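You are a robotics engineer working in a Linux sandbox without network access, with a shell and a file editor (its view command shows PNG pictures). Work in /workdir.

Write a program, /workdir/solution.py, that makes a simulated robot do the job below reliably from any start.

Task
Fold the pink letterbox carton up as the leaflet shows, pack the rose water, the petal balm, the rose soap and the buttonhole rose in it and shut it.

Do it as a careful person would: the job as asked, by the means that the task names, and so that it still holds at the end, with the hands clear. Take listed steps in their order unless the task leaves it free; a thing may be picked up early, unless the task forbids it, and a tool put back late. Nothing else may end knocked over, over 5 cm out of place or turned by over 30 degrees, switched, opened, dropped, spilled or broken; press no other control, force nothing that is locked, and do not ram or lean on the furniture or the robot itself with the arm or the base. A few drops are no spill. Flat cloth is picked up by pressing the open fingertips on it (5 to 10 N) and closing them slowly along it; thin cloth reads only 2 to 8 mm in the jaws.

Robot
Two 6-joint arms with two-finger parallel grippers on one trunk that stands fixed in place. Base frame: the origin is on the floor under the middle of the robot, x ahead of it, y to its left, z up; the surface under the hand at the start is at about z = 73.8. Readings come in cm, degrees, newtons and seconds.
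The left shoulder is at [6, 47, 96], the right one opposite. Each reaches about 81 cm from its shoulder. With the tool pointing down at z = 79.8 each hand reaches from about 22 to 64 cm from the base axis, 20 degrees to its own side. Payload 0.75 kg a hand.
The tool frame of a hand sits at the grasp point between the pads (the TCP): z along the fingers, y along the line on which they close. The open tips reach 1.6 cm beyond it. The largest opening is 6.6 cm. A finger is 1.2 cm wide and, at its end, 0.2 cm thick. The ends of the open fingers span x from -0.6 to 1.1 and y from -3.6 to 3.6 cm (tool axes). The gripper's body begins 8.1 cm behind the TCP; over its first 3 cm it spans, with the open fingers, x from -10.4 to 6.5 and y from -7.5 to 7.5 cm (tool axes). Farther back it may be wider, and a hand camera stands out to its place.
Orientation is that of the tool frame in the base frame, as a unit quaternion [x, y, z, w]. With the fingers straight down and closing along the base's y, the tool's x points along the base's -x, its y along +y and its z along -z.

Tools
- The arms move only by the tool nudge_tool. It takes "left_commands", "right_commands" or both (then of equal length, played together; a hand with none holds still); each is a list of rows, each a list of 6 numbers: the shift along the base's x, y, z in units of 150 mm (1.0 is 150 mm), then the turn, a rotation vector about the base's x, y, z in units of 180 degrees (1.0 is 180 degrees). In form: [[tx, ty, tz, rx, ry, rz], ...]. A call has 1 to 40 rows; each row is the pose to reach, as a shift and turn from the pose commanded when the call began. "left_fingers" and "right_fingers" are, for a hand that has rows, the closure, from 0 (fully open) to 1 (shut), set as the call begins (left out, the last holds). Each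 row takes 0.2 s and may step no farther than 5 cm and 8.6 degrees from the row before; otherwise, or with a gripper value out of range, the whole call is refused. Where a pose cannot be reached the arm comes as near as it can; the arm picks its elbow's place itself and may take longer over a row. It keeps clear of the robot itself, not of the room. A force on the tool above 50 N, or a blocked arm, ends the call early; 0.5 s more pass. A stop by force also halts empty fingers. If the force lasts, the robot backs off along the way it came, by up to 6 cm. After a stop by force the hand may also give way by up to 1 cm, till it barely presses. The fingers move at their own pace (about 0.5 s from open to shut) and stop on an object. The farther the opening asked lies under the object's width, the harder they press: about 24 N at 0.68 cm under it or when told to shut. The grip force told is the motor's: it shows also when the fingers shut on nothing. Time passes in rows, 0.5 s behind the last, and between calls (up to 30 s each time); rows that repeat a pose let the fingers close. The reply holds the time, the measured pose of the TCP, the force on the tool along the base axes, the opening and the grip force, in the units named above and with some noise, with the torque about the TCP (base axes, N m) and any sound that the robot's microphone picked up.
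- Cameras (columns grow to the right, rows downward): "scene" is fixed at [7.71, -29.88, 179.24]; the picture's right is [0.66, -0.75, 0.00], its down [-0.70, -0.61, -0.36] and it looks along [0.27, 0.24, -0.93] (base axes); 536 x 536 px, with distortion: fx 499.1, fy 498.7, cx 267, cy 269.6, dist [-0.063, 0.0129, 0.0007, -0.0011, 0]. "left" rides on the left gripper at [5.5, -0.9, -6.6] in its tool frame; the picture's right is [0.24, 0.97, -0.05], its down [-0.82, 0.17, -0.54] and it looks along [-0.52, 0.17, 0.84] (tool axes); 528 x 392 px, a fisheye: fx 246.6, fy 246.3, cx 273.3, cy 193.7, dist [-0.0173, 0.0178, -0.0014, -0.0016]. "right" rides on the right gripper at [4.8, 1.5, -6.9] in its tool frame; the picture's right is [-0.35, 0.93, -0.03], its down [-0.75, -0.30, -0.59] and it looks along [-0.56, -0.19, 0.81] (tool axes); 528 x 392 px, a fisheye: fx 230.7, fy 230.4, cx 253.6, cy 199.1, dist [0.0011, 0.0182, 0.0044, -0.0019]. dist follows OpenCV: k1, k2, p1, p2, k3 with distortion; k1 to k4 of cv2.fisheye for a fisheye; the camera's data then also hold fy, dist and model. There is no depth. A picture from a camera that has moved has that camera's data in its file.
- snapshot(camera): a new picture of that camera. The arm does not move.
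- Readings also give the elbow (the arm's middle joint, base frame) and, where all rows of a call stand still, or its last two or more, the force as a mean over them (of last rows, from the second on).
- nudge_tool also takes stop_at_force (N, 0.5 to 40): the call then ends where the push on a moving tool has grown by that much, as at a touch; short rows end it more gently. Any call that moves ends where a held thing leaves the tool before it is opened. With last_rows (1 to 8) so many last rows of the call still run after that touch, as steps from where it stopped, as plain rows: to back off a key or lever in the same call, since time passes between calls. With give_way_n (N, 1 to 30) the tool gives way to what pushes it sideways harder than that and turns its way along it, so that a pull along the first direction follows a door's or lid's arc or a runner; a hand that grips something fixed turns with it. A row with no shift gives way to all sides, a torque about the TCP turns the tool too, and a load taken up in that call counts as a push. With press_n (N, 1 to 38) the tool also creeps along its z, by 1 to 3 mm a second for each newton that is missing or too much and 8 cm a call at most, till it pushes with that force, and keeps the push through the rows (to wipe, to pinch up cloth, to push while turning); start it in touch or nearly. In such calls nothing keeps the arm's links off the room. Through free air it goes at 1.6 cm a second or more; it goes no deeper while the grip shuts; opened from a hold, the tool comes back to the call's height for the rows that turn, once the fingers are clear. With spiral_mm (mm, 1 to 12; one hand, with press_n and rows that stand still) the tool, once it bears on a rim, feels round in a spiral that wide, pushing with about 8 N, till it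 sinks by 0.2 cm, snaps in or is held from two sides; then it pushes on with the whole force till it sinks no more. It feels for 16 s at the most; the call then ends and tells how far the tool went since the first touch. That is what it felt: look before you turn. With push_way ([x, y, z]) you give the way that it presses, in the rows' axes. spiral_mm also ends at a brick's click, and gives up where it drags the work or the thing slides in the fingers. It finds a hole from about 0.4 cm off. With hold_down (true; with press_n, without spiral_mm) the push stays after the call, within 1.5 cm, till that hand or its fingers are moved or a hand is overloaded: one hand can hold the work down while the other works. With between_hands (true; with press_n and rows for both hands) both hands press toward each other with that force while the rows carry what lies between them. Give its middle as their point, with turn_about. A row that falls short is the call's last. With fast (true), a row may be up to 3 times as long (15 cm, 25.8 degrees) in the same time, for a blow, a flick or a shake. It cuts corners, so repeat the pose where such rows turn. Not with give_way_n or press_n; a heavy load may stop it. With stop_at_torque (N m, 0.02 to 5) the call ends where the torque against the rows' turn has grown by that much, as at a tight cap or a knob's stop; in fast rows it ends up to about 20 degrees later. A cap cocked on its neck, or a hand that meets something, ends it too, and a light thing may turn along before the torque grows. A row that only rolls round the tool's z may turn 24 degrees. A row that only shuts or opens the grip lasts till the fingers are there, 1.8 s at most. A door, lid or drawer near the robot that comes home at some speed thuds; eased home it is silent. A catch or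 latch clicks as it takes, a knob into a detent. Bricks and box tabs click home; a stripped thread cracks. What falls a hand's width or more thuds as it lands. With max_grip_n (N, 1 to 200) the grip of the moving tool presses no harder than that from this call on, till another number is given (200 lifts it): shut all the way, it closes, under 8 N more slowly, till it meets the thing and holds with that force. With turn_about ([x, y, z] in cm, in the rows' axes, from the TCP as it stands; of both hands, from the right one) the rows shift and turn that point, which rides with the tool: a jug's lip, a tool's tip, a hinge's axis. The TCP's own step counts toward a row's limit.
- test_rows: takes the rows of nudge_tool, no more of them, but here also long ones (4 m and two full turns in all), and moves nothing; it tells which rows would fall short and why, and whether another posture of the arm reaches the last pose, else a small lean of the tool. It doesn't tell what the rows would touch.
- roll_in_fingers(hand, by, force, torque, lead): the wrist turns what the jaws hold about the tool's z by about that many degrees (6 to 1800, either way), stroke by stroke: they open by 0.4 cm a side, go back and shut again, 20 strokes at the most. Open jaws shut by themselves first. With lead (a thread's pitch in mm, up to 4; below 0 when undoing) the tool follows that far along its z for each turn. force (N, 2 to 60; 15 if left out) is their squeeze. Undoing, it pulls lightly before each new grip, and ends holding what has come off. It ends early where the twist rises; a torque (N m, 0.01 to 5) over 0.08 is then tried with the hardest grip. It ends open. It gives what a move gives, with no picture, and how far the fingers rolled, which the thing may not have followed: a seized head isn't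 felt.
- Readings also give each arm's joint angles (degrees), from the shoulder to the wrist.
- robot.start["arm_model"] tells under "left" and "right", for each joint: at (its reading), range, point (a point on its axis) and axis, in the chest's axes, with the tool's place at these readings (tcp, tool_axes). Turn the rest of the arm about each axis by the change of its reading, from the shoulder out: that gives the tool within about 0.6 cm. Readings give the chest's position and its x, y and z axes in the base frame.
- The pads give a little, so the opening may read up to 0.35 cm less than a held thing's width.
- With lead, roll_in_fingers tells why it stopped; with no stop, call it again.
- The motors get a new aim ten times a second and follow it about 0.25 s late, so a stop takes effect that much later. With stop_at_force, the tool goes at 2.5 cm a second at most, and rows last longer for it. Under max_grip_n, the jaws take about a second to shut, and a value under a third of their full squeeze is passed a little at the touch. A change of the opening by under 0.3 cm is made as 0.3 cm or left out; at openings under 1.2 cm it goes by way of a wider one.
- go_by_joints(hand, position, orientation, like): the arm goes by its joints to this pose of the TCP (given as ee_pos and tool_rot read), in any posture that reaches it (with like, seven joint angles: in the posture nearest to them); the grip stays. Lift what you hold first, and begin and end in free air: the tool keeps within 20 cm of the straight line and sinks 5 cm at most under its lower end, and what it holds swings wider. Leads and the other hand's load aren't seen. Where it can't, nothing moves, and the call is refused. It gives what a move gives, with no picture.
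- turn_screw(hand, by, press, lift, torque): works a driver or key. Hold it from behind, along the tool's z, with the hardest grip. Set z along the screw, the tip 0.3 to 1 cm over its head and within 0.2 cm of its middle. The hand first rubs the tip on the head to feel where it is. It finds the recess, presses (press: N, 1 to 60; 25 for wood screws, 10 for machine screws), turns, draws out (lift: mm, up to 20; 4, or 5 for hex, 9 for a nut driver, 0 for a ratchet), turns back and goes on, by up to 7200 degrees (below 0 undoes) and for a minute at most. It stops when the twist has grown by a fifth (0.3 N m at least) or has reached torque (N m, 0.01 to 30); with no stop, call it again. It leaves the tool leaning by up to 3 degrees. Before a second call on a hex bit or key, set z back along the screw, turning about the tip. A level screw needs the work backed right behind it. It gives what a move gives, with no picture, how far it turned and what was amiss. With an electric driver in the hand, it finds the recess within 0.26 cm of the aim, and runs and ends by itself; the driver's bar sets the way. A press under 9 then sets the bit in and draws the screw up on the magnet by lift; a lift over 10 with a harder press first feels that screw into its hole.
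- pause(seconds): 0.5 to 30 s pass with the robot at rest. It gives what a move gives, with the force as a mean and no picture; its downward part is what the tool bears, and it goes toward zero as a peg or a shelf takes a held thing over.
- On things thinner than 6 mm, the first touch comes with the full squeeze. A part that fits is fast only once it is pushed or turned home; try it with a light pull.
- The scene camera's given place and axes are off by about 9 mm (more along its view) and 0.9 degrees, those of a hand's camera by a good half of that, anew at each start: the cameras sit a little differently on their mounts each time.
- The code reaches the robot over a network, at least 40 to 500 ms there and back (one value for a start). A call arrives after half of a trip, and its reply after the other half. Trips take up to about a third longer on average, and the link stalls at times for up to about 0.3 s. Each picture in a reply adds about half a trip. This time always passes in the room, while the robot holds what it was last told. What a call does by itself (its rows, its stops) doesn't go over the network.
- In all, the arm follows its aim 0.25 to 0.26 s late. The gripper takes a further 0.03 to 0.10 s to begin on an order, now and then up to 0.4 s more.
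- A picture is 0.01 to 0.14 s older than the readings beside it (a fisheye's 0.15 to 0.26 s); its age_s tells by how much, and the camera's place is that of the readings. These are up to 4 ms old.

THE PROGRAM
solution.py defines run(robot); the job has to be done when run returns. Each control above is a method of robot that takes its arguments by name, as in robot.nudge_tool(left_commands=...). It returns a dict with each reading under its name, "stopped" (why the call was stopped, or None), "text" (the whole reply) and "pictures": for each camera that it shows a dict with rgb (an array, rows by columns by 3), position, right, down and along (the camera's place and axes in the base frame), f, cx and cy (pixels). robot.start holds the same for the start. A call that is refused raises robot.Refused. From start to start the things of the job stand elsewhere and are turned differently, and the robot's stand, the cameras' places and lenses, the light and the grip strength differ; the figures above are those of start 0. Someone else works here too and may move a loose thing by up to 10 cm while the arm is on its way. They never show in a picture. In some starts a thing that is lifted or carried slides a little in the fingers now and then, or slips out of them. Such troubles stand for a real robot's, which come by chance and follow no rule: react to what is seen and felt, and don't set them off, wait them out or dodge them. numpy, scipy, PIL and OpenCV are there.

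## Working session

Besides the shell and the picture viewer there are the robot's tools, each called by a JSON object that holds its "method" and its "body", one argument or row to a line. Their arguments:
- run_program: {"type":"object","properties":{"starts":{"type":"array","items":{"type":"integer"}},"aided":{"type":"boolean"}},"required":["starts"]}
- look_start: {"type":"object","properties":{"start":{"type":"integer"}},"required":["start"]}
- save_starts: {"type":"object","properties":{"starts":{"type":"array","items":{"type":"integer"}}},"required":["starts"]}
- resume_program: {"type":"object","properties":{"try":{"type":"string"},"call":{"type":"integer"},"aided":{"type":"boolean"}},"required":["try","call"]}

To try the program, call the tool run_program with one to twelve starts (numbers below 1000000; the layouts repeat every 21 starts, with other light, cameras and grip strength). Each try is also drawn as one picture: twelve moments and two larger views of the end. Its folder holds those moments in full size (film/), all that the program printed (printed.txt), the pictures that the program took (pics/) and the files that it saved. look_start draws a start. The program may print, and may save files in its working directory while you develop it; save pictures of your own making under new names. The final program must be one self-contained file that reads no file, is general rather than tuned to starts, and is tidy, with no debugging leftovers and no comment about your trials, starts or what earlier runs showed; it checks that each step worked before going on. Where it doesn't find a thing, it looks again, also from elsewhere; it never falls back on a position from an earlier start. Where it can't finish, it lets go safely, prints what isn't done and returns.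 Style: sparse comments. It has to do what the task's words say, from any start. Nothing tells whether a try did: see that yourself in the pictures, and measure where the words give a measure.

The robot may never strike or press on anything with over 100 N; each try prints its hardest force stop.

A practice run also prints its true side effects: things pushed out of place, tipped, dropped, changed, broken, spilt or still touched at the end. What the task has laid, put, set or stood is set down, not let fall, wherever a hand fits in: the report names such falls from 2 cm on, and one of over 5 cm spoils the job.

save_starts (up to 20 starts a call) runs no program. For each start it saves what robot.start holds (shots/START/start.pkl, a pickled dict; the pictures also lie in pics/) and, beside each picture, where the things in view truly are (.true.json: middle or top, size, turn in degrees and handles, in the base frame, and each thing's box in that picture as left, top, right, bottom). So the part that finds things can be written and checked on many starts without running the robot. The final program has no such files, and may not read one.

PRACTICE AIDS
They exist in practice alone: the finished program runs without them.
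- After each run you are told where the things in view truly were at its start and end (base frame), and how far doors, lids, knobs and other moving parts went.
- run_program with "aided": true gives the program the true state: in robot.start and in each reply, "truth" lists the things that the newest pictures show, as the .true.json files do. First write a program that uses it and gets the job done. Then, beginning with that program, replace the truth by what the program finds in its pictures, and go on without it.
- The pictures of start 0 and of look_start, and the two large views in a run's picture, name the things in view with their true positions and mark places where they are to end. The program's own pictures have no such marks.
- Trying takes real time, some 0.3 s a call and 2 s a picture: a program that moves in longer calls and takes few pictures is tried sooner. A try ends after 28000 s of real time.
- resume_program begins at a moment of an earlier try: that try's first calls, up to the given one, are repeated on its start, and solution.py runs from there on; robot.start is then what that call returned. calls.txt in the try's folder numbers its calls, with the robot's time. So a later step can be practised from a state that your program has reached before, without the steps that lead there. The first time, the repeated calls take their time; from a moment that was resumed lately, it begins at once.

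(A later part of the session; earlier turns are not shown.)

```bash
cd /workdir; cat src/d_arms.py src/h_job.py src/l_run.py
```

```text
# ---------------------------------------------------------------- the arms

STIFFNESS = vec(147, 265, 300, 75, 117, 40)
TIP = vec(0.27, 0, 1.6)


def tip_at(point, R, side=0.0, push=(0, 0, 0)):
    """Waypoint that puts the fingertips' middle, or a point that far to its side, on a point."""
    return point - R @ (TIP + side * Y), R, vec(*push)


class Arm:
    """One arm: its calibration and the state of the friction compensation. Poses are true poses of the TCP."""

    def __init__(self, hand, reply):
        self.hand = hand
        self.offsets, self.shift, self.mount = np.zeros(6), np.zeros(3), np.zeros(6)
        self.band = vec(0.16, 1.25, 0.45, 0.15, 0.25, 0.35)
        self.sag = vec(0, 1.45, 0.4, 0, 0, 0)
        self.force, self.grips = np.zeros(3), False
        self.going, self.bias = np.zeros(6), np.zeros(6)
        self.read(reply)
        self.sent = (self.raw[0], DOWN if np.linalg.norm(turn_of(self.raw[1] @ DOWN.T)) < 5 else self.raw[1])
        self.aim = self.pose

    def read(self, reply):
        self.raw = vec(*reply[self.hand + '_ee_pos']), Rotation.from_quat(reply[self.hand + '_tool_rot']).as_matrix()
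        self.q = joints(self.hand, *self.raw)
        self.opening, self.squeeze = reply[self.hand + '_opening'], reply[self.hand + '_finger_force']
        self.load = reply[self.hand + '_ft_force'][2]

    def halt(self, sent=None):
        """Take note that a move has ended early; after a stop the robot commands what keeps the arm in its place."""
        self.sent = sent or arm_chain(self.hand, self.q - self.sag)[2:]
        self.aim, self.force, self.bias, self.going = self.pose, np.zeros(3), np.zeros(6), np.zeros(6)

    @property
    def pose(self):
        _, _, p, R = arm_chain(self.hand, self.q + self.offsets)
        return p + self.shift, R

    @property
    def lag(self):
        return self.pose[0] - self.aim[0]

    def joints_for(self, pose):
        return joints(self.hand, pose[0] - self.shift, pose[1]) - self.offsets

    def give(self, q, force):
        """How far the joints yield when the fingertips push with a force."""
        at = arm_chain(self.hand, q)[2]
        levers = np.array([arm_chain(self.hand, q + 0.1 * e)[2] - at for e in np.eye(6)]) / np.radians(0.1) / 100
        return np.degrees(levers @ force / STIFFNESS)

    def command(self, pose, force):
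        """The pose to send so that the soft, sticky joints go on to the given one and push there with the force."""
        q = self.joints_for(pose)
        self.going = np.clip(self.going + wrap(q - self.joints_for(self.aim)) / 0.12, -1, 1)
        self.aim, self.force = pose, force
        lead = self.band * self.going - self.sag + self.bias + (self.give(q, force) if force.any() else 0)
        return arm_chain(self.hand, q + lead)[2:]

    def route(self, goal, height):
        """Poses that rise to a height, cross over while the wrist turns within its range, and come down on the goal."""
        self.bias = np.zeros(6)
        ends = [(np.r_[p[:2], max(p[2], height)], R) for p, R in (self.aim, goal[:2])]
        a, b = (self.joints_for(pose) for pose in ends)
        poses = ends[:1]
        for t in np.linspace(0, 1, 2 + int(abs(b - a).max() / 24))[1:-1]:
            p, q = ends[0][0] + (ends[1][0] - ends[0][0]) * t, a + (b - a) * t
            for _ in range(4):
                R = arm_chain(self.hand, q + self.offsets)[3]
                q[:3] = (q[:3] + self.joints_for((p, R))[:3]) / 2
            poses.append((p, R))
        return poses + [ends[1], goal]

    def tip(self, side=0.0):
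        p, R = self.pose
        return p + R @ (TIP + side * Y)

    def true_view(self, view):
        """The hand camera's picture with its calibrated place."""
        (p0, R0), (p, R) = self.raw, self.pose
        return view.moved(p + R @ self.mount[:3] - p0, turn_of(R @ turn(self.mount[3:]) @ R0.T), p0)


class Rig:
    """Moves the arms and takes pictures."""

    def __init__(self, robot):
        self.robot = robot
        self.arms = {hand: Arm(hand, robot.start) for hand in HANDS}
        self.scene, self.heard = None, ''

    def call(self, name, **arguments):
        try:
            reply = getattr(self.robot, name)(**arguments)
        except self.robot.Refused as why:
            raise Missed(f'{name} was refused: {why}') from why
        self.heard += str(reply.get('heard', ''))
        if 'left_ee_pos' in reply:
            for arm in self.arms.values():
                arm.read(reply)
        return reply

    def go(self, hand, pose):
        """Go by the joints, which also makes the commanded pose known again; tells whether the robot would."""
        arm = self.arms[hand]
        q = arm.joints_for(pose)
        p, R = arm_chain(hand, q)[2:]
        posture = np.insert(q * [-SIDE[hand], 1, 1, -SIDE[hand], 1, -SIDE[hand]], 2, 0)
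        try:
            reply = self.call('go_by_joints', hand=hand, position=p.tolist(), orientation=Rotation.from_matrix(R).as_quat().tolist(),
                              like=posture.tolist())
        except Missed:
            return False
        arm.halt()
        if not reply['stopped']:
            arm.sent, arm.aim = (p, R), pose
        return not reply['stopped']

    def picture(self, camera):
        return View(self.call('snapshot', camera=camera)['pictures'][camera])

    def view(self, camera):
        """A new picture, with the camera in its calibrated place."""
        view = self.picture(camera)
        if camera in HANDS:
            return self.arms[camera].true_view(view)
        view.p, view.R = self.scene.p, self.scene.R
        return view

    def move(self, paths, step=2.5, rest=0, fingers=None, **options):
        """Take the hands along their waypoints (place, axes and perhaps a push), together; tells why it was stopped, if it was."""
        paths = {hand: path if isinstance(path, list) else [path] for hand, path in paths.items()}
        wanted = {hand: [] for hand in paths}
        for k in range(max(map(len, paths.values())) + rest):
            legs = {hand: ((*self.arms[hand].aim, self.arms[hand].force), (*path[min(k, len(path) - 1)], np.zeros(3)))
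                    for hand, path in paths.items()}
            n = max(1, *(int(np.ceil(max(np.linalg.norm(b[0] - a[0]) / step, np.linalg.norm(turn_of(b[1] @ a[1].T)) / 6,
                                         np.linalg.norm(b[2] - a[2]) / 7))) for a, b in legs.values()))
            for hand, (a, b) in legs.items():
                wanted[hand] += [self.arms[hand].command(between(a, b, t), a[2] + (b[2] - a[2]) * t) for t in np.arange(1, n + 1) / n]
        for hand, closure in (fingers or {}).items():
            options[hand + '_fingers'], self.arms[hand].grips = float(closure), False
        return self.send(wanted, **options)

    def send(self, wanted, **options):
        rows = {hand: [self.arms[hand].sent] for hand in wanted}
        for poses in zip(*wanted.values()):
            legs = {hand: (rows[hand][-1], within_reach(hand, pose)) for hand, pose in zip(wanted, poses)}
            n = max(1, *(int(np.ceil(max(np.linalg.norm(b[0] - a[0]) / 4.8, np.linalg.norm(turn_of(b[1] @ a[1].T)) / 8.2)))
                         for a, b in legs.values()))
            for hand, (a, b) in legs.items():
                rows[hand] += [between(a, b, (i + 1) / n) for i in range(n)]
        done, total = 0, len(rows[hand]) - 1
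        while done < total:
            n = min(40, total - done)
            while any(np.linalg.norm(turn_of(R @ r[done][1].T)) > 100 for r in rows.values() for _, R in r[done:done + n + 1]):
                n -= 1
            for hand, r in rows.items():
                p0, R0 = r[done]
                options[hand + '_commands'] = [np.r_[(p - p0) / 15, turn_of(R @ R0.T) / 180].tolist() for p, R in r[done + 1:done + n + 1]]
            reply = self.call('nudge_tool', **options)
            for hand, r in rows.items():
                self.arms[hand].sent = r[done + n]
            lost = re.search(r'row (\d+) \((\w+) hand\): the held thing left', reply['stopped'] or '')
            if lost and not self.arms[lost[2]].grips:
                return self.resume({hand: r[done + min(int(lost[1]), n):] for hand, r in rows.items()}, **options)
            if reply['stopped']:
                for arm in self.arms.values():
                    arm.halt()
                return reply['stopped']
            short = re.search(r'\(row (\d+): (.*?); short by ([\d.]+) cm', ' '.join(str(v) for k, v in reply.items() if 'out of reach' in k))
            if short:
                for hand, r in rows.items():
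                    a, b = r[done + int(short[1]) - 1], r[done + int(short[1])]
                    missing = float(short[3]) * any(k.startswith(hand + ' hand out') for k in reply)
                    self.arms[hand].halt(between(b, a, min(1, missing / (np.linalg.norm(b[0] - a[0]) + 1e-6))))
                return short[2]
            done += n
        return None

    def resume(self, rest, **options):
        """Go on after a stop that came only because card sprang away from between the jaws."""
        wanted = {hand: rest.get(hand, [arm.sent] * max(map(len, rest.values()))) for hand, arm in self.arms.items()}
        for arm in self.arms.values():
            arm.sent = arm_chain(arm.hand, arm.q - arm.sag)[2:]
        return self.send(wanted, **options)

    def settle(self, *hands, within=0.2, tries=3, most=3.0):
        """Correct the commands until the hands stand where they were aimed; tells whether they do."""
        for attempt in range(tries + 1):
            off = [self.arms[h] for h in hands if np.linalg.norm(self.arms[h].lag) > within]
            if not off or attempt == tries:
                return not off
            for arm in off:
                error = wrap(arm.joints_for((arm.aim[0], arm.pose[1]) if attempt else arm.aim) - arm.q)
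                arm.going = np.where(abs(error) > 0.1, np.sign(error), arm.going)
                arm.bias = np.clip(arm.bias + 0.9 * error, -most, most)
            self.move({arm.hand: arm.aim for arm in off})


def within_reach(hand, pose, reach=REACH):
    p, R = pose
    wrist = p - 19.97 * R[:, 2] - shoulder(hand)
    return p - wrist * max(0.0, 1 - reach / np.linalg.norm(wrist)), R


# ---------------------------------------------------------------- working on the carton

FLAT = Carton((0, 0, 0), 0)


class Hand:
    """An arm at work. Its waypoints (place, axes, push) are given in the carton's frame."""

    def __init__(self, job, name):
        self.job, self.name, self.arm = job, name, job.rig.arms[name]
        self.holds = None

    @property
    def other(self):
        return self.job.hands[HANDS[self.name == HANDS[0]]]

    def here(self, up=0.0, back=0.0, push=(0, 0, 0)):
        p, R = self.arm.aim
        return *self.job.carton.to_local(p + up * UP - back * R[:, 2], R), vec(*push)

    def move(self, *path, jaws=None, grip=None, other=None, braced=False, **options):
        """Go along the path. The other hand may follow a path of its own, or brace the carton against the pushes."""
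        c = self.job.carton
        if braced:
            other = [self.other.here(push=(-push[0], -push[1], self.other.arm.force[2])) for _, _, push in path]
        paths = {hand.name: [(*c.to_base(p, R), c.R @ push) for p, R, push in way] for hand, way in ((self, path), (self.other, other)) if way}
        if jaws is not None:
            options['fingers'] = {self.name: 1 - min(jaws, OPEN) / OPEN}
        if jaws is not None or grip:
            options['max_grip_n'] = grip or 200
        why = self.job.rig.move(paths, **{'step': 1, **options})
        if why:
            raise Missed(why)

    def travel(self, goal, *path, height=9.0, step=2.5, **options):
        c = self.job.carton
        route = self.arm.route(c.to_base(*goal[:2]), c.origin[2] + height)
        self.move(*[self.job.fixed(*pose) for pose in route], *path, step=step, **options)

    def pinch(self, least=0.1, most=0.6, grip=None):
        self.move(self.here(), jaws=0, grip=grip, rest=6 if grip else 3)
        if not least < self.arm.opening < most:
            raise Missed(f'the jaws shut to {self.arm.opening} cm')
        self.arm.grips = True

    def ease_grip(self, grip):
        """Lessen the squeeze; where the gripper leaves so small a change out, by way of a wider opening."""
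        self.move(self.here(), jaws=0, grip=grip, rest=3)
        for _ in range(3):
            if self.arm.squeeze > grip + 3:
                self.move(self.here(), jaws=self.arm.opening + 0.4, rest=2)
                self.move(self.here(), jaws=0, grip=grip + 1, rest=10)

    def let_go(self, jaws, *path, step=1.5):
        self.move(*[self.here()] * 3, *path, jaws=jaws, step=step)

    def hold_down(self, point, R, force=30):
        """Press the carton on the table with the open fingertips."""
        if self.holds == point:
            return
        self.release()
        self.travel(tip_at(point + 2.5 * UP, R), jaws=OPEN)
        self.job.confirm()
        self.holds = point
        self.move(tip_at(point + 0.7 * UP, R), tip_at(point + 0.6 * UP, R, push=-0.5 * force * UP), step=0.7)
        self.move(self.here(push=-np.clip(1.5 * force - self.arm.load, 0.5 * force, 1.2 * force) * UP))

    def hold_front_wall(self, x=0.0):
        if self.holds == 'wall':
            return
        self.release()
        self.travel(self.job.tip((x, -7.8, 7)), jaws=3.5)
        self.job.confirm()
        self.move(self.job.tip((x, -7.8, 3.4)))
        self.holds = 'wall'
        self.pinch(0.6, 1.2)

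    def release(self, jaws=3.0):
        """Stop holding the carton and rise clear of it."""
        if self.holds:
            self.move(self.here(push=3 * UP))
            self.let_go(jaws if self.holds == 'wall' else OPEN, self.here(up=7))
        self.holds = None

    def park(self):
        self.release()
        try:
            if np.linalg.norm(self.arm.aim[0] - parked(self.name)[0]) > 1:
                self.travel(self.job.fixed(*parked(self.name)), height=18, step=4, jaws=OPEN)
        except Missed:
            self.back_off()
            self.job.rig.go(self.name, parked(self.name))

    def back_off(self, wider=OPEN):
        """Let go, get into free air whatever has happened, and make the commanded pose known again."""
        rig, arm, self.holds = self.job.rig, self.arm, None
        p, R = arm.pose
        if p[2] < self.job.carton.origin[2] + 26:
            rig.move({self.name: (p, R)})
            rig.move({self.name: (p, R)}, fingers={self.name: max(0, 1 - (arm.opening + wider) / OPEN)}, max_grip_n=200, rest=3)
            p = p + 4 * unit(UP - R[:, 2]) + 6 * UP
            rig.move({self.name: [(p - 6 * UP, R), (p, R)]}, step=1.5)
        if not rig.go(self.name, within_reach(self.name, (p + UP, R), 57)):
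            rig.go(self.name, parked(self.name))


class Job:
    """What is known about the work, and what its steps share."""

    def __init__(self, rig, carton):
        self.rig, self.carton, self.views = rig, carton, []
        self.gifts, self.taken, self.packed, self.failed_grips = {}, {}, set(), []
        self.near = 1 if cos(carton.yaw) < 0 else -1
        self.hands = {name: Hand(self, name) for name in HANDS}
        self.fore, self.rear = (self.hands[name] for name in HANDS[::self.near])

    def angle(self, *creases):
        return sum(self.carton.angles[name] for name in creases)

    def axes(self, z):
        """Tool axes with the fingers along z and the hand camera on the robot's side."""
        return frame(z, self.near * X)

    def tip(self, point, tilt=0.0, finger=0.0, push=(0, 0, 0)):
        """Waypoint with the fingers tipped toward the lid, for the fingertip that stands that far toward the lid."""
        return tip_at(vec(*point), self.axes(lean(Y, tilt)), -self.near * finger, push)

    def fixed(self, p, R, push=(0, 0, 0)):
        """Waypoint for a pose and a push in the base frame."""
        return *self.carton.to_local(p, R), vec(*push) @ self.carton.R

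    def look(self, *outcomes, moved=2):
        """See where the carton is and how the creases stand that are expected at about these angles."""
        self.views = [self.rig.view(camera) for camera in ('scene', *HANDS)]
        trust = [1] + [0.4 if hand.holds else 1 for hand in self.hands.values()]
        for reach in sorted({moved, 12}):
            carton = track(self.views, trust, self.carton, outcomes or [{}], reach)
            if Sight(self.views[0]).agreement(carton) > 0.4:
                break
        self.carton = carton

    def confirm(self):
        """Make sure that the carton has stayed in its place while a hand was on its way."""
        before, views = self.carton, self.views
        self.look()
        self.views = views
        if self.carton.apart(before) > 1:
            raise Missed('the carton has been moved')

    def look_around(self):
        """Clear the view and see where the carton and the gifts are, if need be from other places."""
        for hand in self.hands.values():
            hand.release()
        for hand in self.hands.values():
            hand.park()
        self.look()
        *middle, table = self.carton.origin
        self.gifts = find_gifts(self.views, table)
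        if self.packed:
            inside = find_gifts(self.views, table, (vec(*middle) - 9, vec(*middle) + 9), lenience=0.25)
            self.gifts |= {name: inside[name] for name in self.packed & set(inside)}
        for hand in self.hands.values():
            for x, y in ((38, 8), (48, 30), (45, 55), (28, 64), (28, 22)):
                if len(self.packed | set(self.gifts)) < len(GIFTS):
                    hand.travel(self.fixed(*parked(hand.name, x, y)), step=4)
                    self.gifts = find_gifts([self.rig.view(hand.name), self.rig.view('scene')], table) | self.gifts
            hand.park()

    def back_off(self, wider=OPEN):
        """Free the hands; one that holds the carton keeps it down till the other is clear."""
        hands = sorted(self.hands.values(), key=lambda hand: bool(hand.holds) + isinstance(hand.holds, tuple))
        if hands[1].holds:
            self.rig.move({hands[1].name: (*hands[1].arm.pose, -15 * UP)})
        for hand in hands:
            hand.back_off(wider)

    def insist(self, what, act, done, *outcomes, tries=7, moved=2):
        """Attempt a step, ever more firmly, until it is seen to be done."""
        for attempt in range(tries):
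            try:
                act(min(attempt, 3))
            except Missed as why:
                print(f'{what}: {why}')
                self.back_off()
            self.look(*outcomes, moved=moved)
            if done():
                return
        raise Failed(f'could not {what}')

    def until(self, what, remaining, act, rounds=10):
        """Deal with the gifts that are seen to remain until there are none; one that keeps failing goes last."""
        failures = []
        for _ in range(rounds):
            names = remaining()
            if not names:
                return
            try:
                for name in sorted(names, key=lambda name: failures.count(name) // 2):
                    act(name)
            except Missed as why:
                print(f'{what}: {why}')
                failures.append(name)
                self.back_off(wider=2)
        raise Failed(f'could not {what}')


# ---------------------------------------------------------------- the job

def fold(job):
    near, far = job.near, -job.near
    slide(job, 0)
    for s in (far, near):
        raise_side(job, s)
    for s in (near, far):
        fold_ear(job, 'front', s)
    fold_front(job)
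    slide(job, 1)
    for s in (near, far):
        fold_ear(job, 'back', s)
    raise_back(job)
    for s in (near, far):
        bend_wing(job, s)
    bend_flap(job)
    for s in (far, near):
        crease_wing(job, s)


def run(robot):
    rig = Rig(robot)
    try:
        job = Job(rig, calibrate(rig))
    except (Failed, Missed) as why:
        print(f'Nothing is done: {why}.')
        return
    steps = {'folding the carton': fold, 'packing the gifts': pack, 'shutting the lid': shut_lid}
    for k, step in enumerate(steps.values()):
        try:
            step(job)
        except (Failed, Missed) as why:
            print(f'Not done: {", ".join(list(steps)[k:])} ({why}).')
            with suppress(Missed):
                job.back_off()
            return
    print('The carton is folded, packed and shut.')
```

```bash
cd /workdir; cat dev/show.py; grep -n "lift a side" runs/101_*/trace.txt runs/102_*/trace.txt | cut -c1-150 | grep -v "^[^ ]*s lift" | head -40
```

```text
import sys
from lib import *
run,a,b=sys.argv[1],int(sys.argv[2]),int(sys.argv[3]); hands=sys.argv[4:] or ['left']
T={}
for n,name,last,arms,t in log(run):
    T.update(t)
    if a<=n<=b:
        ct=T['carton']; ref=pickle.load(open(sorted(glob.glob(f"/workdir/runs/{run}/ck_*.pkl") or glob.glob(f"/workdir/runs/0[789]?_{run.split('_')[1]}/ck_*.pkl"))[0],'rb'))[0]['ref']
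        c=Carton(vec(*ct['centre'][:2],0)+ref[0],ct['yaw'])
        s=f'{n} {name[:5]}'
        for h in hands:
            sent,aim,pose=arms[h]
            z=pose[1][:,2]@c.R
            s+=f" | {h[0]} tip{c.local(pose[0]+pose[1]@TIP).round(1)} e{((pose[0]-aim[0])@c.R).round(1)} tilt{np.degrees(np.arcsin(z[1])):.0f} F{(vec(*last[h+'_ft_force'])@c.R).round(0)} o{last[h+'_opening']} g{last[h+'_finger_force']}"
        print(s, f"t{ct['tilt']}", ' '.join(f"{TN[k]}={v['now']:.0f}" for k,v in t.items() if TN.get(k) in os.environ.get('K','front top inner').split()), (last['stopped'] or '')[:0]+('STOP' if last['stopped'] else ''))
runs/101_start210/trace.txt:7:lift a side: the jaws shut to 0.0 cm
runs/101_start213/trace.txt:15:lift a side: the jaws shut to 0.0 cm
runs/101_start213/trace.txt:17:lift a side: the jaws shut to 0.0 cm
runs/101_start226/trace.txt:6:lift a side: the jaws shut to 0.0 cm
runs/102_start1010/trace.txt:9:lift a side: the jaws shut to 0.0 cm
runs/102_start1012/trace.txt:8:lift a side: the jaws shut to 0.0 cm
runs/102_start1018/trace.txt:10:lift a side: the jaws shut to 0.0 cm
runs/102_start1018/trace.txt:12:lift a side: the jaws shut to 0.0 cm
runs/102_start1018/trace.txt:14:lift a side: the jaws shut to 0.0 cm
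runs/102_start1018/trace.txt:16:lift a side: the jaws shut to 0.0 cm
runs/102_start1018/trace.txt:18:lift a side: the jaws shut to 0.0 cm
```

```bash
cd /workdir; export OMP_NUM_THREADS=1 OPENBLAS_NUM_THREADS=1; head -24 runs/102_start1018/trace.txt | cut -c1-220; head -20 runs/101_start213/trace.txt | cut -c1-220; head -10 runs/101_start210/trace.txt | cut -c1-220;  head -10 runs/101_start226/trace.txt | cut -c1-220; cat dev/lib.py; ls runs/102_start1018
```

```text
  [51] water at [41.  27.1] 32 
make room: the jaws shut to 0.0 cm
  [66] water at [34.4 21.7] 32 
  [80]  soap at [63.2 21.7] 12 
206s slide the cart [106] [45.3  6. ] y174  a0.72 
224s slide the cart [116] [44.5  6.9] y178  a0.74 
242s slide the cart [126] [43.6  6.4] y180  a0.73 
291s lift a side [145] [43.4  6.5] y180 side-=29 front ear-=40 a0.73 
323s stand a side u [157] [43.4  6.5] y180 side-=92 front ear-=-27 back ear-=-42 a0.54 
lift a side: the jaws shut to 0.0 cm
363s lift a side [176] [43.2  6.4] y180 side+=3 front ear+=-2 a0.65 
lift a side: the jaws shut to 0.0 cm
407s lift a side [201] [43.3  6.5] y180 side+=0 front ear+=0 a0.66 
lift a side: the jaws shut to 0.0 cm
452s lift a side [226] [43.3  6.7] y180 side+=3 front ear+=-2 a0.65 
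lift a side: the jaws shut to 0.0 cm
496s lift a side [251] [43.5  6.9] y181 side+=0 front ear+=-2 a0.65 
lift a side: the jaws shut to 0.0 cm
541s lift a side [276] [43.6  7.3] y181 side+=3 front ear+=-2 a0.65 
583s lift a side [295] [43.9  7.5] y181 side+=25 front ear+=45 a0.61 
616s stand a side u [307] [43.9  7.5] y180 side+=93 front ear+=-31 back ear+=-41 a0.61 
644s fold a front e [317] [43.9  7.5] y180 front ear+=84 side+=93 a0.58 
676s fold a front e [328] [43.8  7.5] y181 front ear-=79 side-=93 a0.52 
715s lift the front [341] [43.9  7.5] y181 front=42 top=8 inner=24 a0.41 
  [51] water at [44.6 21.4] 16 err [0.5 0.2]
  [65]  balm at [32.6 20.8] 0 err [-0.2  0.2]
179s slide the cart [92] c42.5,4.0 y176  a0.70 
  !! 98 {'stopped in row 17 (right hand)': 'the force on the tool passed its limit at 50 N (the readings are from after the stop); the commanded pose is now t
  WHY 98 stopped in row 17 (right hand): the force on the tool passed its limit at 50 N (the readings are from after th
slide the carton into reach: stopped in row 17 (right hand): the force on the tool passed its limit at 50 N (the readings are from after the stop); the commanded pose is now the measured one
208s slide the cart [109] c41.2,3.9 y180  a0.62 
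  !! 115 {'stopped in row 16 (right hand)': 'the force on the tool passed its limit at 50 N (the readings are from after the stop); the commanded pose is now t
  WHY 115 stopped in row 16 (right hand): the force on the tool passed its limit at 50 N (the readings are from after th
slide the carton into reach: stopped in row 16 (right hand): the force on the tool passed its limit at 50 N (the readings are from after the stop); the commanded pose is now the measured one
236s slide the cart [126] c41.4,7.0 y179  a0.63 
256s slide the cart [136] c41.8,5.0 y-178  a0.70 
306s lift a side [155] c41.8,5.3 y-177 fe-=41 side-=22 a0.71 
339s stand a side u [167] c41.6,5.4 y-175 be-=-36 fe-=-27 side-=91 a0.66 
lift a side: the jaws shut to 0.0 cm
380s lift a side [186] c41.5,5.4 y-175 fe+=0 side+=0 a0.58 
lift a side: the jaws shut to 0.0 cm
424s lift a side [211] c41.6,5.6 y-176 fe+=0 side+=0 a0.60 
471s lift a side [230] c41.8,5.7 y-175 fe+=42 side+=25 a0.62 
504s stand a side u [242] c42.0,5.7 y-176 be+=-40 fe+=-33 side+=93 a0.52 
  [51]  soap at [45.2 25.6] 44 err [-0.2  0. ]
  [67]  balm at [57.5 19.9] 0 err [-0.2  0. ]
184s slide the cart [90] c42.4,5.2 y174  a0.73 
205s slide the cart [100] c41.9,5.1 y-179  a0.74 
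257s lift a side [119] c41.7,5.5 y-178 fe-=41 side-=24 a0.80 
291s stand a side u [131] c41.5,5.6 y-177 be-=-36 fe-=-26 side-=91 a0.66 
lift a side: the jaws shut to 0.0 cm
333s lift a side [150] c41.5,5.6 y-177 fe+=0 side+=0 a0.63 
376s lift a side [169] c41.5,5.6 y-177 fe+=41 side+=27 a0.65 
410s stand a side u [181] c41.5,5.6 y-177 be+=-40 fe+=-33 side+=93 a0.55 
  [51]  rose at [ 55.1 -29.5] 28 err [-0.   0.1]
  [63]  balm at [34.1 27.1] 0 err [-0.1  0.2]
175s slide the cart [88] c42.4,5.0 y179  a0.76 
224s lift a side [107] c42.3,5.3 y-179 fe-=41 side-=20 a0.78 
258s stand a side u [119] c41.9,5.4 y-177 be-=-37 fe-=-28 side-=92 a0.68 
lift a side: the jaws shut to 0.0 cm
300s lift a side [138] c42.0,5.5 y-177 fe+=0 side+=0 a0.69 
341s lift a side [157] c42.1,5.6 y-175 fe+=42 side+=22 a0.70 
375s stand a side u [169] c42.0,5.7 y-175 be+=-41 fe+=-34 side+=93 a0.58 
402s fold a front e [179] c42.0,5.6 y-175 fe+=85 side+=92 a0.55 
import glob as _g
for _f in sorted(_g.glob('/workdir/src/*.py')): exec(compile(open(_f).read(),_f,'exec'))
from util import loadpic,truths,start,save,grid,lastrun,pickle,json,glob,os
def overlay(view,carton,scale=1,col=(0,255,0)):
    im=cv2.resize(view.rgb.astype(np.uint8),None,fx=scale,fy=scale,interpolation=cv2.INTER_CUBIC)
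    for p in (view.project(carton.edges()[0])+0.5)*scale-0.5:
        if abs(p).max()<5000: cv2.circle(im,(int(round(p[0])),int(round(p[1]))),0 if scale==1 else 1,col,-1)
    return im
exec(open('/workdir/dev/devtail.py').read())

def log(run):
    f=open(glob.glob(f'/workdir/runs/{run:03d}_*/log.pkl')[0] if isinstance(run,int) else f'/workdir/runs/{run}/log.pkl','rb'); out=[]
    while True:
        try: out.append(pickle.load(f))
        except EOFError: return out
def looks(run,kind=None):
    f=open(f'/workdir/runs/{run}/looks.pkl','rb'); out=[]
    while True:
        try: d=pickle.load(f)
        except EOFError: return out
        if d['kind']=='gifts': d['views']=d['views'] or prev['views']; d['carton']=prev['truth'] or prev['found']
        if d['kind']=='track': prev=d
        if kind in (None,d['kind']): out.append(d)
def mkview(d):
    v=View.__new__(View); v.__dict__.update(d); v.rgb=v.rgb.astype(np.float32); return v
def crop(view,carton,im,half=98,scale=2):
    u,v=(view.project(carton.at(0,5,0))*scale).astype(int); h=half*scale
    im=np.pad(im,((h,h),(h,h),(0,0))); return im[v:v+2*h,u:u+2*h]
calls.txt
ck_126.pkl
ck_145.pkl
ck_157.pkl
ck_295.pkl
ck_307.pkl
ck_317.pkl
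ck_328.pkl
ck_341.pkl
ck_363.pkl
ck_368.pkl
ck_378.pkl
ck_387.pkl
ck_396.pkl
ck_418.pkl
ck_427.pkl
ck_436.pkl
ck_445.pkl
ck_451.pkl
ck_457.pkl
ck_46.pkl
ck_532.pkl
ck_547.pkl
ck_554.pkl
ck_572.pkl
ck_96.pkl
film
film.png
log.pkl
looks.pkl
pics
printed.txt
solution.py
trace.txt
```

```bash
cd /workdir/dev; export OMP_NUM_THREADS=1 OPENBLAS_NUM_THREADS=1; export K="fe+ fe- side+ side-"; python3 show.py 101_start213 137 222 left | grep -v snaps | cut -c1-170; echo; python3 show.py 101_start226 120 150 left | grep -v snaps| cut -c1-170
```

```text
137 nudge | l tip[ -1.  -16.5  12.2] e[-0.2 -0.1  0.2] tilt10 F[ 8. -4.  0.] o0.0 g25.1 t0 side-=0 side+=0 
141 nudge | l tip[ -0.9 -16.3  12.2] e[-0.2 -0.1  0.2] tilt10 F[ 8. -5. -0.] o0.0 g25.8 t0 side-=0 side+=0 
142 nudge | l tip[ -0.9 -16.3  12.2] e[-0.2 -0.1  0.2] tilt10 F[ 8. -4. -0.] o0.0 g25.6 t0 side-=0 side+=0 
143 nudge | l tip[-12.5 -11.5   1.6] e[-0.  -0.   0.1] tilt10 F[-2.  2.  3.] o5.98 g0.2 t0 side-=0 side+=0 
144 nudge | l tip[-12.4 -11.6   0.2] e[ 0.1 -0.1  0.1] tilt10 F[11. -5. 16.] o5.97 g0.1 t0 side-=0 side+=0 
145 nudge | l tip[-12.5 -11.3   0.2] e[ 0.  -0.4  0.1] tilt9 F[  6. -13.  12.] o6.13 g5.1 t0 side-=0 side+=0 
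146 nudge | l tip[-12.3 -10.8   4.5] e[-0.2 -0.3  0.3] tilt28 F[-7. -2. -0.] o3.76 g1.4 t0 side-=-0 side+=0 
147 nudge | l tip[-12.  -12.3   3.7] e[ 0.1 -0.  -0.3] tilt28 F[-13.   5.  -4.] o5.92 g0.1 t0 side-=0 side+=0 
148 nudge | l tip[-13.4  -9.8   3.4] e[-0.2 -0.6 -0.2] tilt18 F[ 7. -6.  4.] o5.96 g0.5 t0 side-=0 side+=0 
149 nudge | l tip[-13.3  -9.2   3.3] e[-0.1 -0.1 -0.2] tilt18 F[ 2. -2.  5.] o0.27 g14.4 t0 side-=-0 side+=0 
150 nudge | l tip[-9.4 -8.9  4.7] e[-0.3 -0.6 -0.2] tilt15 F[-14.   3.  -6.] o0.32 g16.6 t0 side-=45 side+=0 
151 nudge | l tip[-10.3  -8.9   4.6] e[ 0.2 -0.4 -0.5] tilt16 F[11. -9.  1.] o0.3 g11.4 t0 side-=36 side+=0 
152 nudge | l tip[-9.3 -9.9 12.7] e[-0.1 -0.2 -0.1] tilt17 F[-1. -1. -5.] o1.68 g0.1 t0 side-=22 side+=0 
156 nudge | l tip[-12.8  -6.7   9. ] e[ 0.5 -0.4  8.2] tilt24 F[11. -7.  1.] o5.28 g0.0 t0 side-=22 side+=0 
157 nudge | l tip[-13.2  -6.3   0.7] e[ 0.  -0.  -0.1] tilt26 F[ 4. -2.  3.] o5.28 g0.1 t0 side-=22 side+=0 
158 nudge | l tip[-8.4 -6.4  3.5] e[-0.3 -0.3  0.3] tilt18 F[-13.   5.  -0.] o5.34 g1.8 t0 side-=80 side+=0 
159 nudge | l tip[-10.7  -8.5   3.4] e[-0.1  0.2  0.3] tilt1 F[  8. -10.   5.] o5.28 g0.1 t0 side-=88 side+=0 
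160 nudge | l tip[-8.7 -7.5  3. ] e[-0.1 -0.  -0.1] tilt10 F[-15.  10.  -3.] o5.33 g1.3 t0 side-=84 side+=0 
161 nudge | l tip[-4.3 -6.5  2. ] e[-0.3 -0.4  0. ] tilt18 F[-8. -1. 20.] o5.35 g2.7 t0 side-=149 side+=0 
162 nudge | l tip[-4.  -6.5  1.5] e[-0.1 -0.4 -0.4] tilt17 F[-9.  2. 18.] o5.35 g3.0 t0 side-=157 side+=0 
163 nudge | l tip[-10.1  -5.9   4.1] e[ 0.  -0.  -0.1] tilt18 F[ 9. -8.  2.] o5.28 g0.0 t0 side-=91 side+=0 
164 nudge | l tip[-10.1  -6.   11. ] e[-0.  -0.1 -0.2] tilt19 F[ 1. -0. -6.] o5.28 g0.1 t0 side-=91 side+=0 
168 nudge | l tip[ 12.6 -11.3   1.7] e[0.  0.2 0.2] tilt10 F[-0.  1.  4.] o5.98 g0.1 t0 side-=91 side+=0 
169 nudge | l tip[ 12.7 -11.5   0.3] e[0.1 0.  0.2] tilt10 F[ 0. -2. 21.] o6.0 g0.5 t0 side-=91 side+=0 
170 nudge | l tip[ 12.8 -11.6   0.2] e[ 0.2 -0.6  0.1] tilt9 F[  7. -24.  17.] o6.22 g8.1 t0 side-=91 side+=0 
171 nudge | l tip[12.6 -9.9  4.7] e[0.  0.4 0.5] tilt28 F[-5.  6. -5.] o0.0 g18.0 t0 side-=91 side+=0 
172 nudge | l tip[ 12.5 -11.9   4.5] e[-0.   0.3  0.4] tilt29 F[-5.  5. -6.] o5.92 g0.0 t0 side-=91 side+=0 
173 nudge | l tip[13.6 -8.7  4. ] e[-0.1  0.3  0.4] tilt19 F[ 1. -2. -6.] o5.92 g0.1 t0 side-=91 side+=0 
174 nudge | l tip[13.6 -8.6  4.1] e[-0.1  0.4  0.5] tilt19 F[ 0.  1. -5.] o0.0 g0.0 t0 side-=91 side+=0 
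175 nudge | l tip[13.6 -8.6  4.1] e[-0.1  0.4  0.5] tilt19 F[-0.  1. -6.] o0.0 g0.0 t0 side-=91 side+=0 
176 nudge | l tip[13.6 -8.3  4.6] e[-0.1  0.3  0.5] tilt19 F[-2.  3. -5.] o0.0 g0.1 t0 side-=91 side+=0 
177 nudge | l tip[13.5 -8.1  4.6] e[-0.1  0.4  0.6] tilt19 F[-0.  0. -6.] o6.6 g0.2 t0 side-=91 side+=0 
178 nudge | l tip[13.6 -9.2 14.5] e[-0.1 -0.1  0.5] tilt19 F[-0.  1. -6.] o6.6 g0.0 t0 side-=91 side+=0 
179 go_by | l tip[13.7 -9.6 14.5] e[ 0.1 -0.4  0.5] tilt18 F[ 3. -5. -2.] o6.6 g0.0 t0 side-=91 side+=0 
180 nudge | l tip[13.9 -9.6 14.5] e[ 0.1 -0.4 -0.5] tilt18 F[ 3. -5. -0.] o6.6 g0.0 t0 side-=91 side+=0 
181 nudge | l tip[13.9 -9.6 14.5] e[ 0.1 -0.4 -0.5] tilt18 F[ 2. -6. -1.] o6.6 g0.0 t0 side-=91 side+=0 
182 nudge | l tip[13.7 -9.7 14.5] e[ 0.1 -0.4 -0.5] tilt18 F[ 3. -5. -2.] o6.6 g0.0 t0 side-=91 side+=0 
183 go_by | l tip[13.7 -9.7 14.5] e[ 0.1 -0.4 -0.5] tilt18 F[ 4. -5. -0.] o6.6 g0.0 t0 side-=91 side+=0 
187 nudge | l tip[13.7 -9.7 14.5] e[ 0.1 -0.4 -0.5] tilt18 F[ 4. -5. -0.] o6.6 g0.0 t0 side-=91 side+=0 
191 nudge | l tip[13.8 -9.6 14.5] e[ 0.1 -0.4 -0.5] tilt18 F[ 2. -5. -2.] o6.6 g0.1 t0 side-=91 side+=0 
192 nudge | l tip[13.8 -9.6 14.5] e[ 0.1 -0.4 -0.5] tilt18 F[ 4. -5. -1.] o6.6 g0.0 t0 side-=91 side+=0 
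193 nudge | l tip[ 12.7 -11.7   1.8] e[0.  0.1 0.2] tilt10 F[-1.  1.  4.] o5.89 g0.0 t0 side-=91 side+=0 
194 nudge | l tip[ 12.7 -12.    0.3] e[ 0.  -0.1  0.2] tilt10 F[ 0. -1. 17.] o5.89 g0.2 t0 side-=91 side+=0 
195 nudge | l tip[ 12.7 -11.7   0.3] e[-0.  -0.9  0.2] tilt9 F[  5. -28.  25.] o6.21 g10.1 t0 side-=91 side+=0 
196 nudge | l tip[12.9 -9.5  4.7] e[0.  0.5 0.6] tilt29 F[-4.  6. -5.] o0.06 g0.1 t0 side-=91 side+=0 
197 nudge | l tip[ 12.7 -11.5   4.4] e[-0.2  0.3  0.5] tilt29 F[-4.  5. -6.] o5.98 g0.0 t0 side-=91 side+=0 
198 nudge | l tip[14.  -8.3  4. ] e[-0.1  0.2  0.4] tilt19 F[ 0. -0. -6.] o5.98 g0.1 t0 side-=91 side+=0 
199 nudge | l tip[14.  -8.2  4.1] e[-0.   0.4  0.6] tilt18 F[-0. -0. -4.] o0.0 g0.1 t0 side-=91 side+=0 
200 nudge | l tip[14.  -8.2  4.1] e[-0.   0.4  0.6] tilt18 F[-0.  0. -5.] o0.0 g0.0 t0 side-=91 side+=0 
201 nudge | l tip[13.8 -8.   4.6] e[-0.1  0.3  0.4] tilt19 F[-0. -0. -6.] o0.0 g0.1 t0 side-=91 side+=0 
202 nudge | l tip[13.8 -7.9  4.7] e[-0.2  0.3  0.6] tilt19 F[ 1. -0. -5.] o6.6 g0.0 t0 side-=91 side+=0 
203 nudge | l tip[13.8 -8.7 14.5] e[-0.2  0.2  0.4] tilt19 F[-0.  1. -6.] o6.6 g0.1 t0 side-=91 side+=0 
204 go_by | l tip[14.1 -9.  14.4] e[ 0.1 -0.2  0.3] tilt18 F[-1.  0. -1.] o6.6 g0.1 t0 side-=91 side+=0 
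205 nudge | l tip[14.2 -9.  14.4] e[ 0.1 -0.2 -0.7] tilt18 F[ 1. -1. -1.] o6.6 g0.0 t0 side-=91 side+=0 
206 nudge | l tip[14.2 -9.  14.4] e[ 0.1 -0.2 -0.7] tilt18 F[ 0. -0. -1.] o6.6 g0.2 t0 side-=91 side+=0 
207 nudge | l tip[14.1 -9.1 14.4] e[ 0.1 -0.2 -0.7] tilt18 F[ 1. -1. -2.] o6.6 g0.0 t0 side-=91 side+=0 
208 go_by | l tip[14.1 -9.1 14.4] e[ 0.1 -0.2 -0.7] tilt18 F[ 0. -1. -1.] o6.6 g0.1 t0 side-=91 side+=0 
212 nudge | l tip[14.1 -9.1 14.4] e[ 0.1 -0.2 -0.7] tilt18 F[ 0. -0. -0.] o6.6 g0.1 t0 side-=91 side+=0 
216 nudge | l tip[14.2 -9.  14.4] e[ 0.1 -0.2 -0.7] tilt18 F[ 1. -1. -0.] o6.6 g0.1 t0 side-=91 side+=0 
217 nudge | l tip[14.2 -9.  14.4] e[ 0.1 -0.2 -0.7] tilt18 F[ 1. -1. -0.] o6.6 g0.0 t0 side-=91 side+=0 
218 nudge | l tip[ 12.6 -11.9   1.5] e[-0.1  0.   0. ] tilt10 F[-2.  2.  3.] o5.89 g0.0 t0 side-=91 side+=0 
219 nudge | l tip[ 12.7 -12.    0.3] e[-0.  -0.1  0.2] tilt10 F[ 4. -5. 18.] o5.92 g0.3 t0 side-=91 side+=0 
220 nudge | l tip[ 12.8 -10.7   0.3] e[0.  0.  0.1] tilt10 F[  2. -12.   9.] o6.03 g4.6 t0 side-=91 side+=0 
221 nudge | l tip[ 12.8 -10.2   5.1] e[0.1 0.2 0.8] tilt29 F[ 1. -7.  7.] o4.14 g2.9 t0 side-=91 side+=-0 
222 nudge | l tip[ 12.5 -12.    4.6] e[-0.1  0.2  0.4] tilt29 F[-4.  5. -6.] o5.92 g0.2 t0 side-=91 side+=0 

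120 nudge | l tip[ 12.5 -11.5   1.6] e[-0.   0.   0.1] tilt10 F[-2.  2.  4.] o5.9 g0.0 t0 side+=0 side-=92 
121 nudge | l tip[ 12.7 -11.6   0.4] e[ 0.2 -0.1  0.3] tilt10 F[ 2. -5. 28.] o6.0 g1.4 t0 side+=0 side-=92 
122 nudge | l tip[ 12.7 -11.4   0.4] e[ 0.  -0.5  0. ] tilt9 F[  5. -21.  14.] o6.2 g5.9 t0 side+=0 side-=92 
123 nudge | l tip[12.6 -9.8  5. ] e[0.  0.5 0.6] tilt29 F[-5.  6. -5.] o0.0 g3.4 t0 side+=0 side-=92 
124 nudge | l tip[ 12.5 -11.9   4.8] e[-0.1  0.3  0.5] tilt29 F[-4.  6. -4.] o6.0 g0.0 t0 side+=0 side-=92 
125 nudge | l tip[13.6 -8.6  4.1] e[-0.2  0.3  0.5] tilt19 F[ 1. -2. -6.] o6.0 g0.0 t0 side+=0 side-=92 
126 nudge | l tip[13.6 -8.5  4.2] e[-0.2  0.3  0.6] tilt19 F[-1.  1. -4.] o0.0 g4.2 t0 side+=0 side-=92 
127 nudge | l tip[13.6 -8.5  4.2] e[-0.2  0.3  0.6] tilt19 F[-1.  1. -4.] o0.0 g4.7 t0 side+=0 side-=92 
128 nudge | l tip[13.5 -8.3  4.6] e[-0.1  0.2  0.4] tilt19 F[ 1. -0. -5.] o0.0 g4.6 t0 side+=0 side-=92 
129 nudge | l tip[13.4 -8.3  4.7] e[-0.2  0.3  0.5] tilt19 F[-0. -1. -5.] o6.6 g0.0 t0 side+=0 side-=92 
130 nudge | l tip[13.4 -9.  14.8] e[-0.2  0.1  0.6] tilt19 F[ 1. -1. -5.] o6.6 g0.0 t0 side+=0 side-=92 
131 go_by | l tip[13.6 -9.4 14.6] e[ 0.  -0.2  0.5] tilt18 F[-0. -3.  0.] o6.6 g0.1 t0 side+=0 side-=92 
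132 nudge | l tip[13.7 -9.3 14.6] e[ 0.  -0.2 -0.5] tilt18 F[ 1. -2. -1.] o6.6 g0.1 t0 side+=0 side-=92 
133 nudge | l tip[13.7 -9.3 14.6] e[ 0.  -0.2 -0.5] tilt18 F[ 1. -2. -0.] o6.6 g0.1 t0 side+=0 side-=92 
134 nudge | l tip[13.6 -9.4 14.6] e[ 0.  -0.2 -0.5] tilt18 F[ 1. -2.  0.] o6.6 g0.0 t0 side+=0 side-=92 
135 go_by | l tip[13.6 -9.4 14.6] e[ 0.  -0.2 -0.5] tilt18 F[ 1. -4. -1.] o6.6 g0.0 t0 side+=0 side-=92 
139 nudge | l tip[13.6 -9.4 14.6] e[ 0.  -0.2 -0.5] tilt18 F[ 2. -1. -1.] o6.6 g0.0 t0 side+=0 side-=92 
143 nudge | l tip[13.7 -9.3 14.6] e[ 0.  -0.2 -0.5] tilt18 F[ 1. -2. -0.] o6.6 g0.1 t0 side+=0 side-=92 
144 nudge | l tip[13.7 -9.3 14.6] e[ 0.  -0.2 -0.5] tilt18 F[ 0. -2. -1.] o6.6 g0.0 t0 side+=0 side-=92 
145 nudge | l tip[ 12.7 -11.6   1.7] e[-0.1  0.   0.2] tilt10 F[-1.  2.  4.] o5.9 g0.1 t0 side+=0 side-=92 
146 nudge | l tip[ 12.7 -11.6   0.4] e[-0.1  0.   0.3] tilt10 F[ 1. -3. 20.] o5.9 g0.5 t0 side+=0 side-=92 
147 nudge | l tip[ 12.5 -11.2   0.4] e[-0.2 -0.6  0.1] tilt9 F[  3. -22.  21.] o6.25 g7.7 t0 side+=0 side-=92 
148 nudge | l tip[12.7 -9.8  4.9] e[0.  0.2 0.6] tilt29 F[-2. -4.  1.] o6.25 g2.8 t0 side+=0 side-=92 
149 nudge | l tip[ 12.6 -11.6   4.8] e[-0.2  0.3  0.6] tilt29 F[-4.  6. -5.] o5.92 g0.1 t0 side+=0 side-=92 
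150 nudge | l tip[ 12.7 -10.    4.1] e[-0.7 -0.3  0.5] tilt18 F[-2. -9. -1.] o6.08 g3.1 t0 side+=-0 side-=92 
```

```bash
cd /workdir; cat dev/exp.py; sed -n 1,200p dev/aid.py | cut -c1-220
```

```text
run = full_run
DEV['lenient'] = True
import builtins
def print(*a, **k):
    with open('trace.txt', 'a') as f: builtins.print(*a, **k, file=f)
    if a and str(a[0]).startswith(('Not done', 'Nothing', 'The carton')): builtins.print(*a)
def _packview(v): return dict(v.__dict__, rgb=v.rgb.astype(np.uint8))
def _cs(c): return (c.origin, c.yaw, c.angles)
def _fresh(): return [TN[k] for k, t in DEV['T'].items() if k in TN and t['n'] > DEV['n'] - 3]
def _keep(kind, views, **kw):
    pickle.dump(dict(kind=kind, n=DEV['n'], views=[_packview(v) for v in views], what=DEV.get('what'), arms={h: (a.pose, a.opening, a.q) for h, a in DEV_JOB[0].rig.arms.items()}, **kw), open('looks.pkl', 'ab'))
DEV_JOB = [None]
def true_gift(name, table):
    t = DEV['T'][name]; p = vec(*t['centre']) + DEV['ref'][0]; p[2] = table
    a = t['yaw'] - 90 * (name == ROSE); hint = DEV_JOB[0].gifts.get(name, (0, 0))[1]
    return p, a + 180 * (name == ROSE and cos(a - hint) < 0)
def _aided(): return 'carton' in DEV['T']
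_look = Job.look
def _devlook(self, *outcomes, moved=2):
    prior = self.carton; t0 = time.process_time(); _look(self, *outcomes, moved=moved); dt = time.process_time() - t0
    c = self.carton; t = true_carton(prior) if _aided() else None; expected = outcomes[0] if outcomes else {}
    _keep('track', self.views, prior=_cs(prior), expected=expected, outcomes=outcomes, moved=moved, trust=[1] + [0.4 if h.holds else 1 for h in self.hands.values()], truth=t and _cs(t), fresh=_fresh(), found=_cs(c))
    err = ''
    if t:
        d = t.local(c.origin)[:2]
        err = ' ERR' + (f' {d.round(2)} {wrap(c.yaw - t.yaw):.1f}' if np.linalg.norm(d) > .3 or abs(wrap(c.yaw - t.yaw)) > 1.3 else '') + ''.join(f' {n}={c.angles[n]:.0f}/{t.angles[n]:.0f}' for n in _fresh() if n not in 
    if outcomes or moved > 2 or len(err) > 4:
        print(f"{DEV['last']['time_s']:.0f}s {DEV.get('what', '')[:14]}", tr(*expected) if t else f"[{DEV['n']}] {c.origin[:2].round(1)} y{c.yaw:.0f} " + ' '.join(f'{n}={c.angles[n]:.0f}' for n in expected), f'a{Sight(se
Job.look = _devlook
_find_gifts = find_gifts
def find_gifts(views, table, *a, **k):
    t = {n: true_gift(n, table) for n in GIFTS if n in DEV['T']} if _aided() else None
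    g = _find_gifts(views, table, *a, **k); job = DEV_JOB[0]
    if k.get('lenience') == 0.25:
        print('  inside', {n[-4:]: job.carton.local(v[0])[:2].round(1).tolist() for n, v in g.items()})
    elif a:
        p = (a[0][0] + a[0][1]) / 2; name = min(job.gifts, key=lambda n: np.linalg.norm(job.gifts[n][0][:2] - p))
        _keep('close', views, name=name, prior=p, truth=t and t[name], found=g, carton=_cs(job.carton))
        print(f"  [{DEV['n']}] {name[-5:]}", *([f"at {g[name][0][:2].round(1)} {g[name][1]:.0f}", f'err {(g[name][0] - t[name][0])[:2].round(1)}' if t else ''] if name in g else ['NOT SEEN']))
    else:
        _keep('gifts', views if len(views) < 3 else [], truth=t, found=g)
        for n in GIFTS:
            if n in job.packed: continue
            if n not in g or t and n in t and np.linalg.norm((g[n][0] - t[n][0])[:2]) > 2: print('  GIFT ERR', DEV['n'], n, g.get(n), t and t.get(n))
    return g
_init = Job.__init__
def _devinit(self, *a):
    _init(self, *a); DEV_JOB[0] = self
    if _aided(): true_carton(self.carton)
    if 'calfit' in DEV: print('cal', len(DEV['calfit'][1]), np.sort(DEV['calfit'][1])[-3:].round(1), DEV.get('ref'))
    save_state('cal')
Job.__init__ = _devinit
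def save_state(name):
    job = DEV_JOB[0]; DEV.pop('cal', None); out, globals()['print'] = print, lambda *a, **k: None
    job.rig.scene.rgb = None
    checkpoint(f"{DEV['n']}", job.rig, job.carton, {k: v for k, v in job.__dict__.items() if k not in ('rig', 'carton', 'hands', 'fore', 'rear', 'views')}, {h: x.holds for h, x in job.hands.items()})
    globals()['print'] = out
def load_state(robot, run, call):
    d, (rig, carton, rest, holds) = unpack(pickle.load(open(f'/workdir/runs/{run}/ck_{call}.pkl', 'rb')))
    DEV.update(d); rig.robot = robot
    if robot is not None: _note(robot.start)
    job = Job.__new__(Job); _init(job, rig, carton); job.__dict__.update(rest); DEV_JOB[0] = job
    for h, x in holds.items(): job.hands[h].holds = x
    return job
_insist, _until = Job.insist, Job.until
def _devinsist(self, what, *a, **k):
    DEV['what'] = what; _insist(self, what, *a, **k); save_state(what); DEV['what'] = ''
def _devuntil(self, what, *a, **k):
    DEV['what'] = what; _until(self, what, *a, **k); save_state(what); DEV['what'] = ''
Job.insist, Job.until = _devinsist, _devuntil
full_run = run
def resume(robot):
    """Find the checkpoint that belongs to the resumed moment."""
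    for f in sorted(glob.glob('/workdir/runs/*/ck_*.pkl'), reverse=True):
        last = pickle.load(open(f, 'rb'))[0].get('last', {})
        if abs(last.get('time_s', -99) - robot.start['time_s']) < 8 and all(np.linalg.norm(vec(*last[k]) - robot.start[k]) < 0.15 for k in ('left_ee_pos', 'right_ee_pos')):
            print('resumed', f)
            return load_state(robot, f.split('/')[3], f.split('ck_')[1][:-4])
    raise SystemExit('no checkpoint')
def skip(job, *whats):
    inner = Job.insist
    Job.insist = lambda self, what, *a, **k: None if what in whats else inner(self, what, *a, **k)
```

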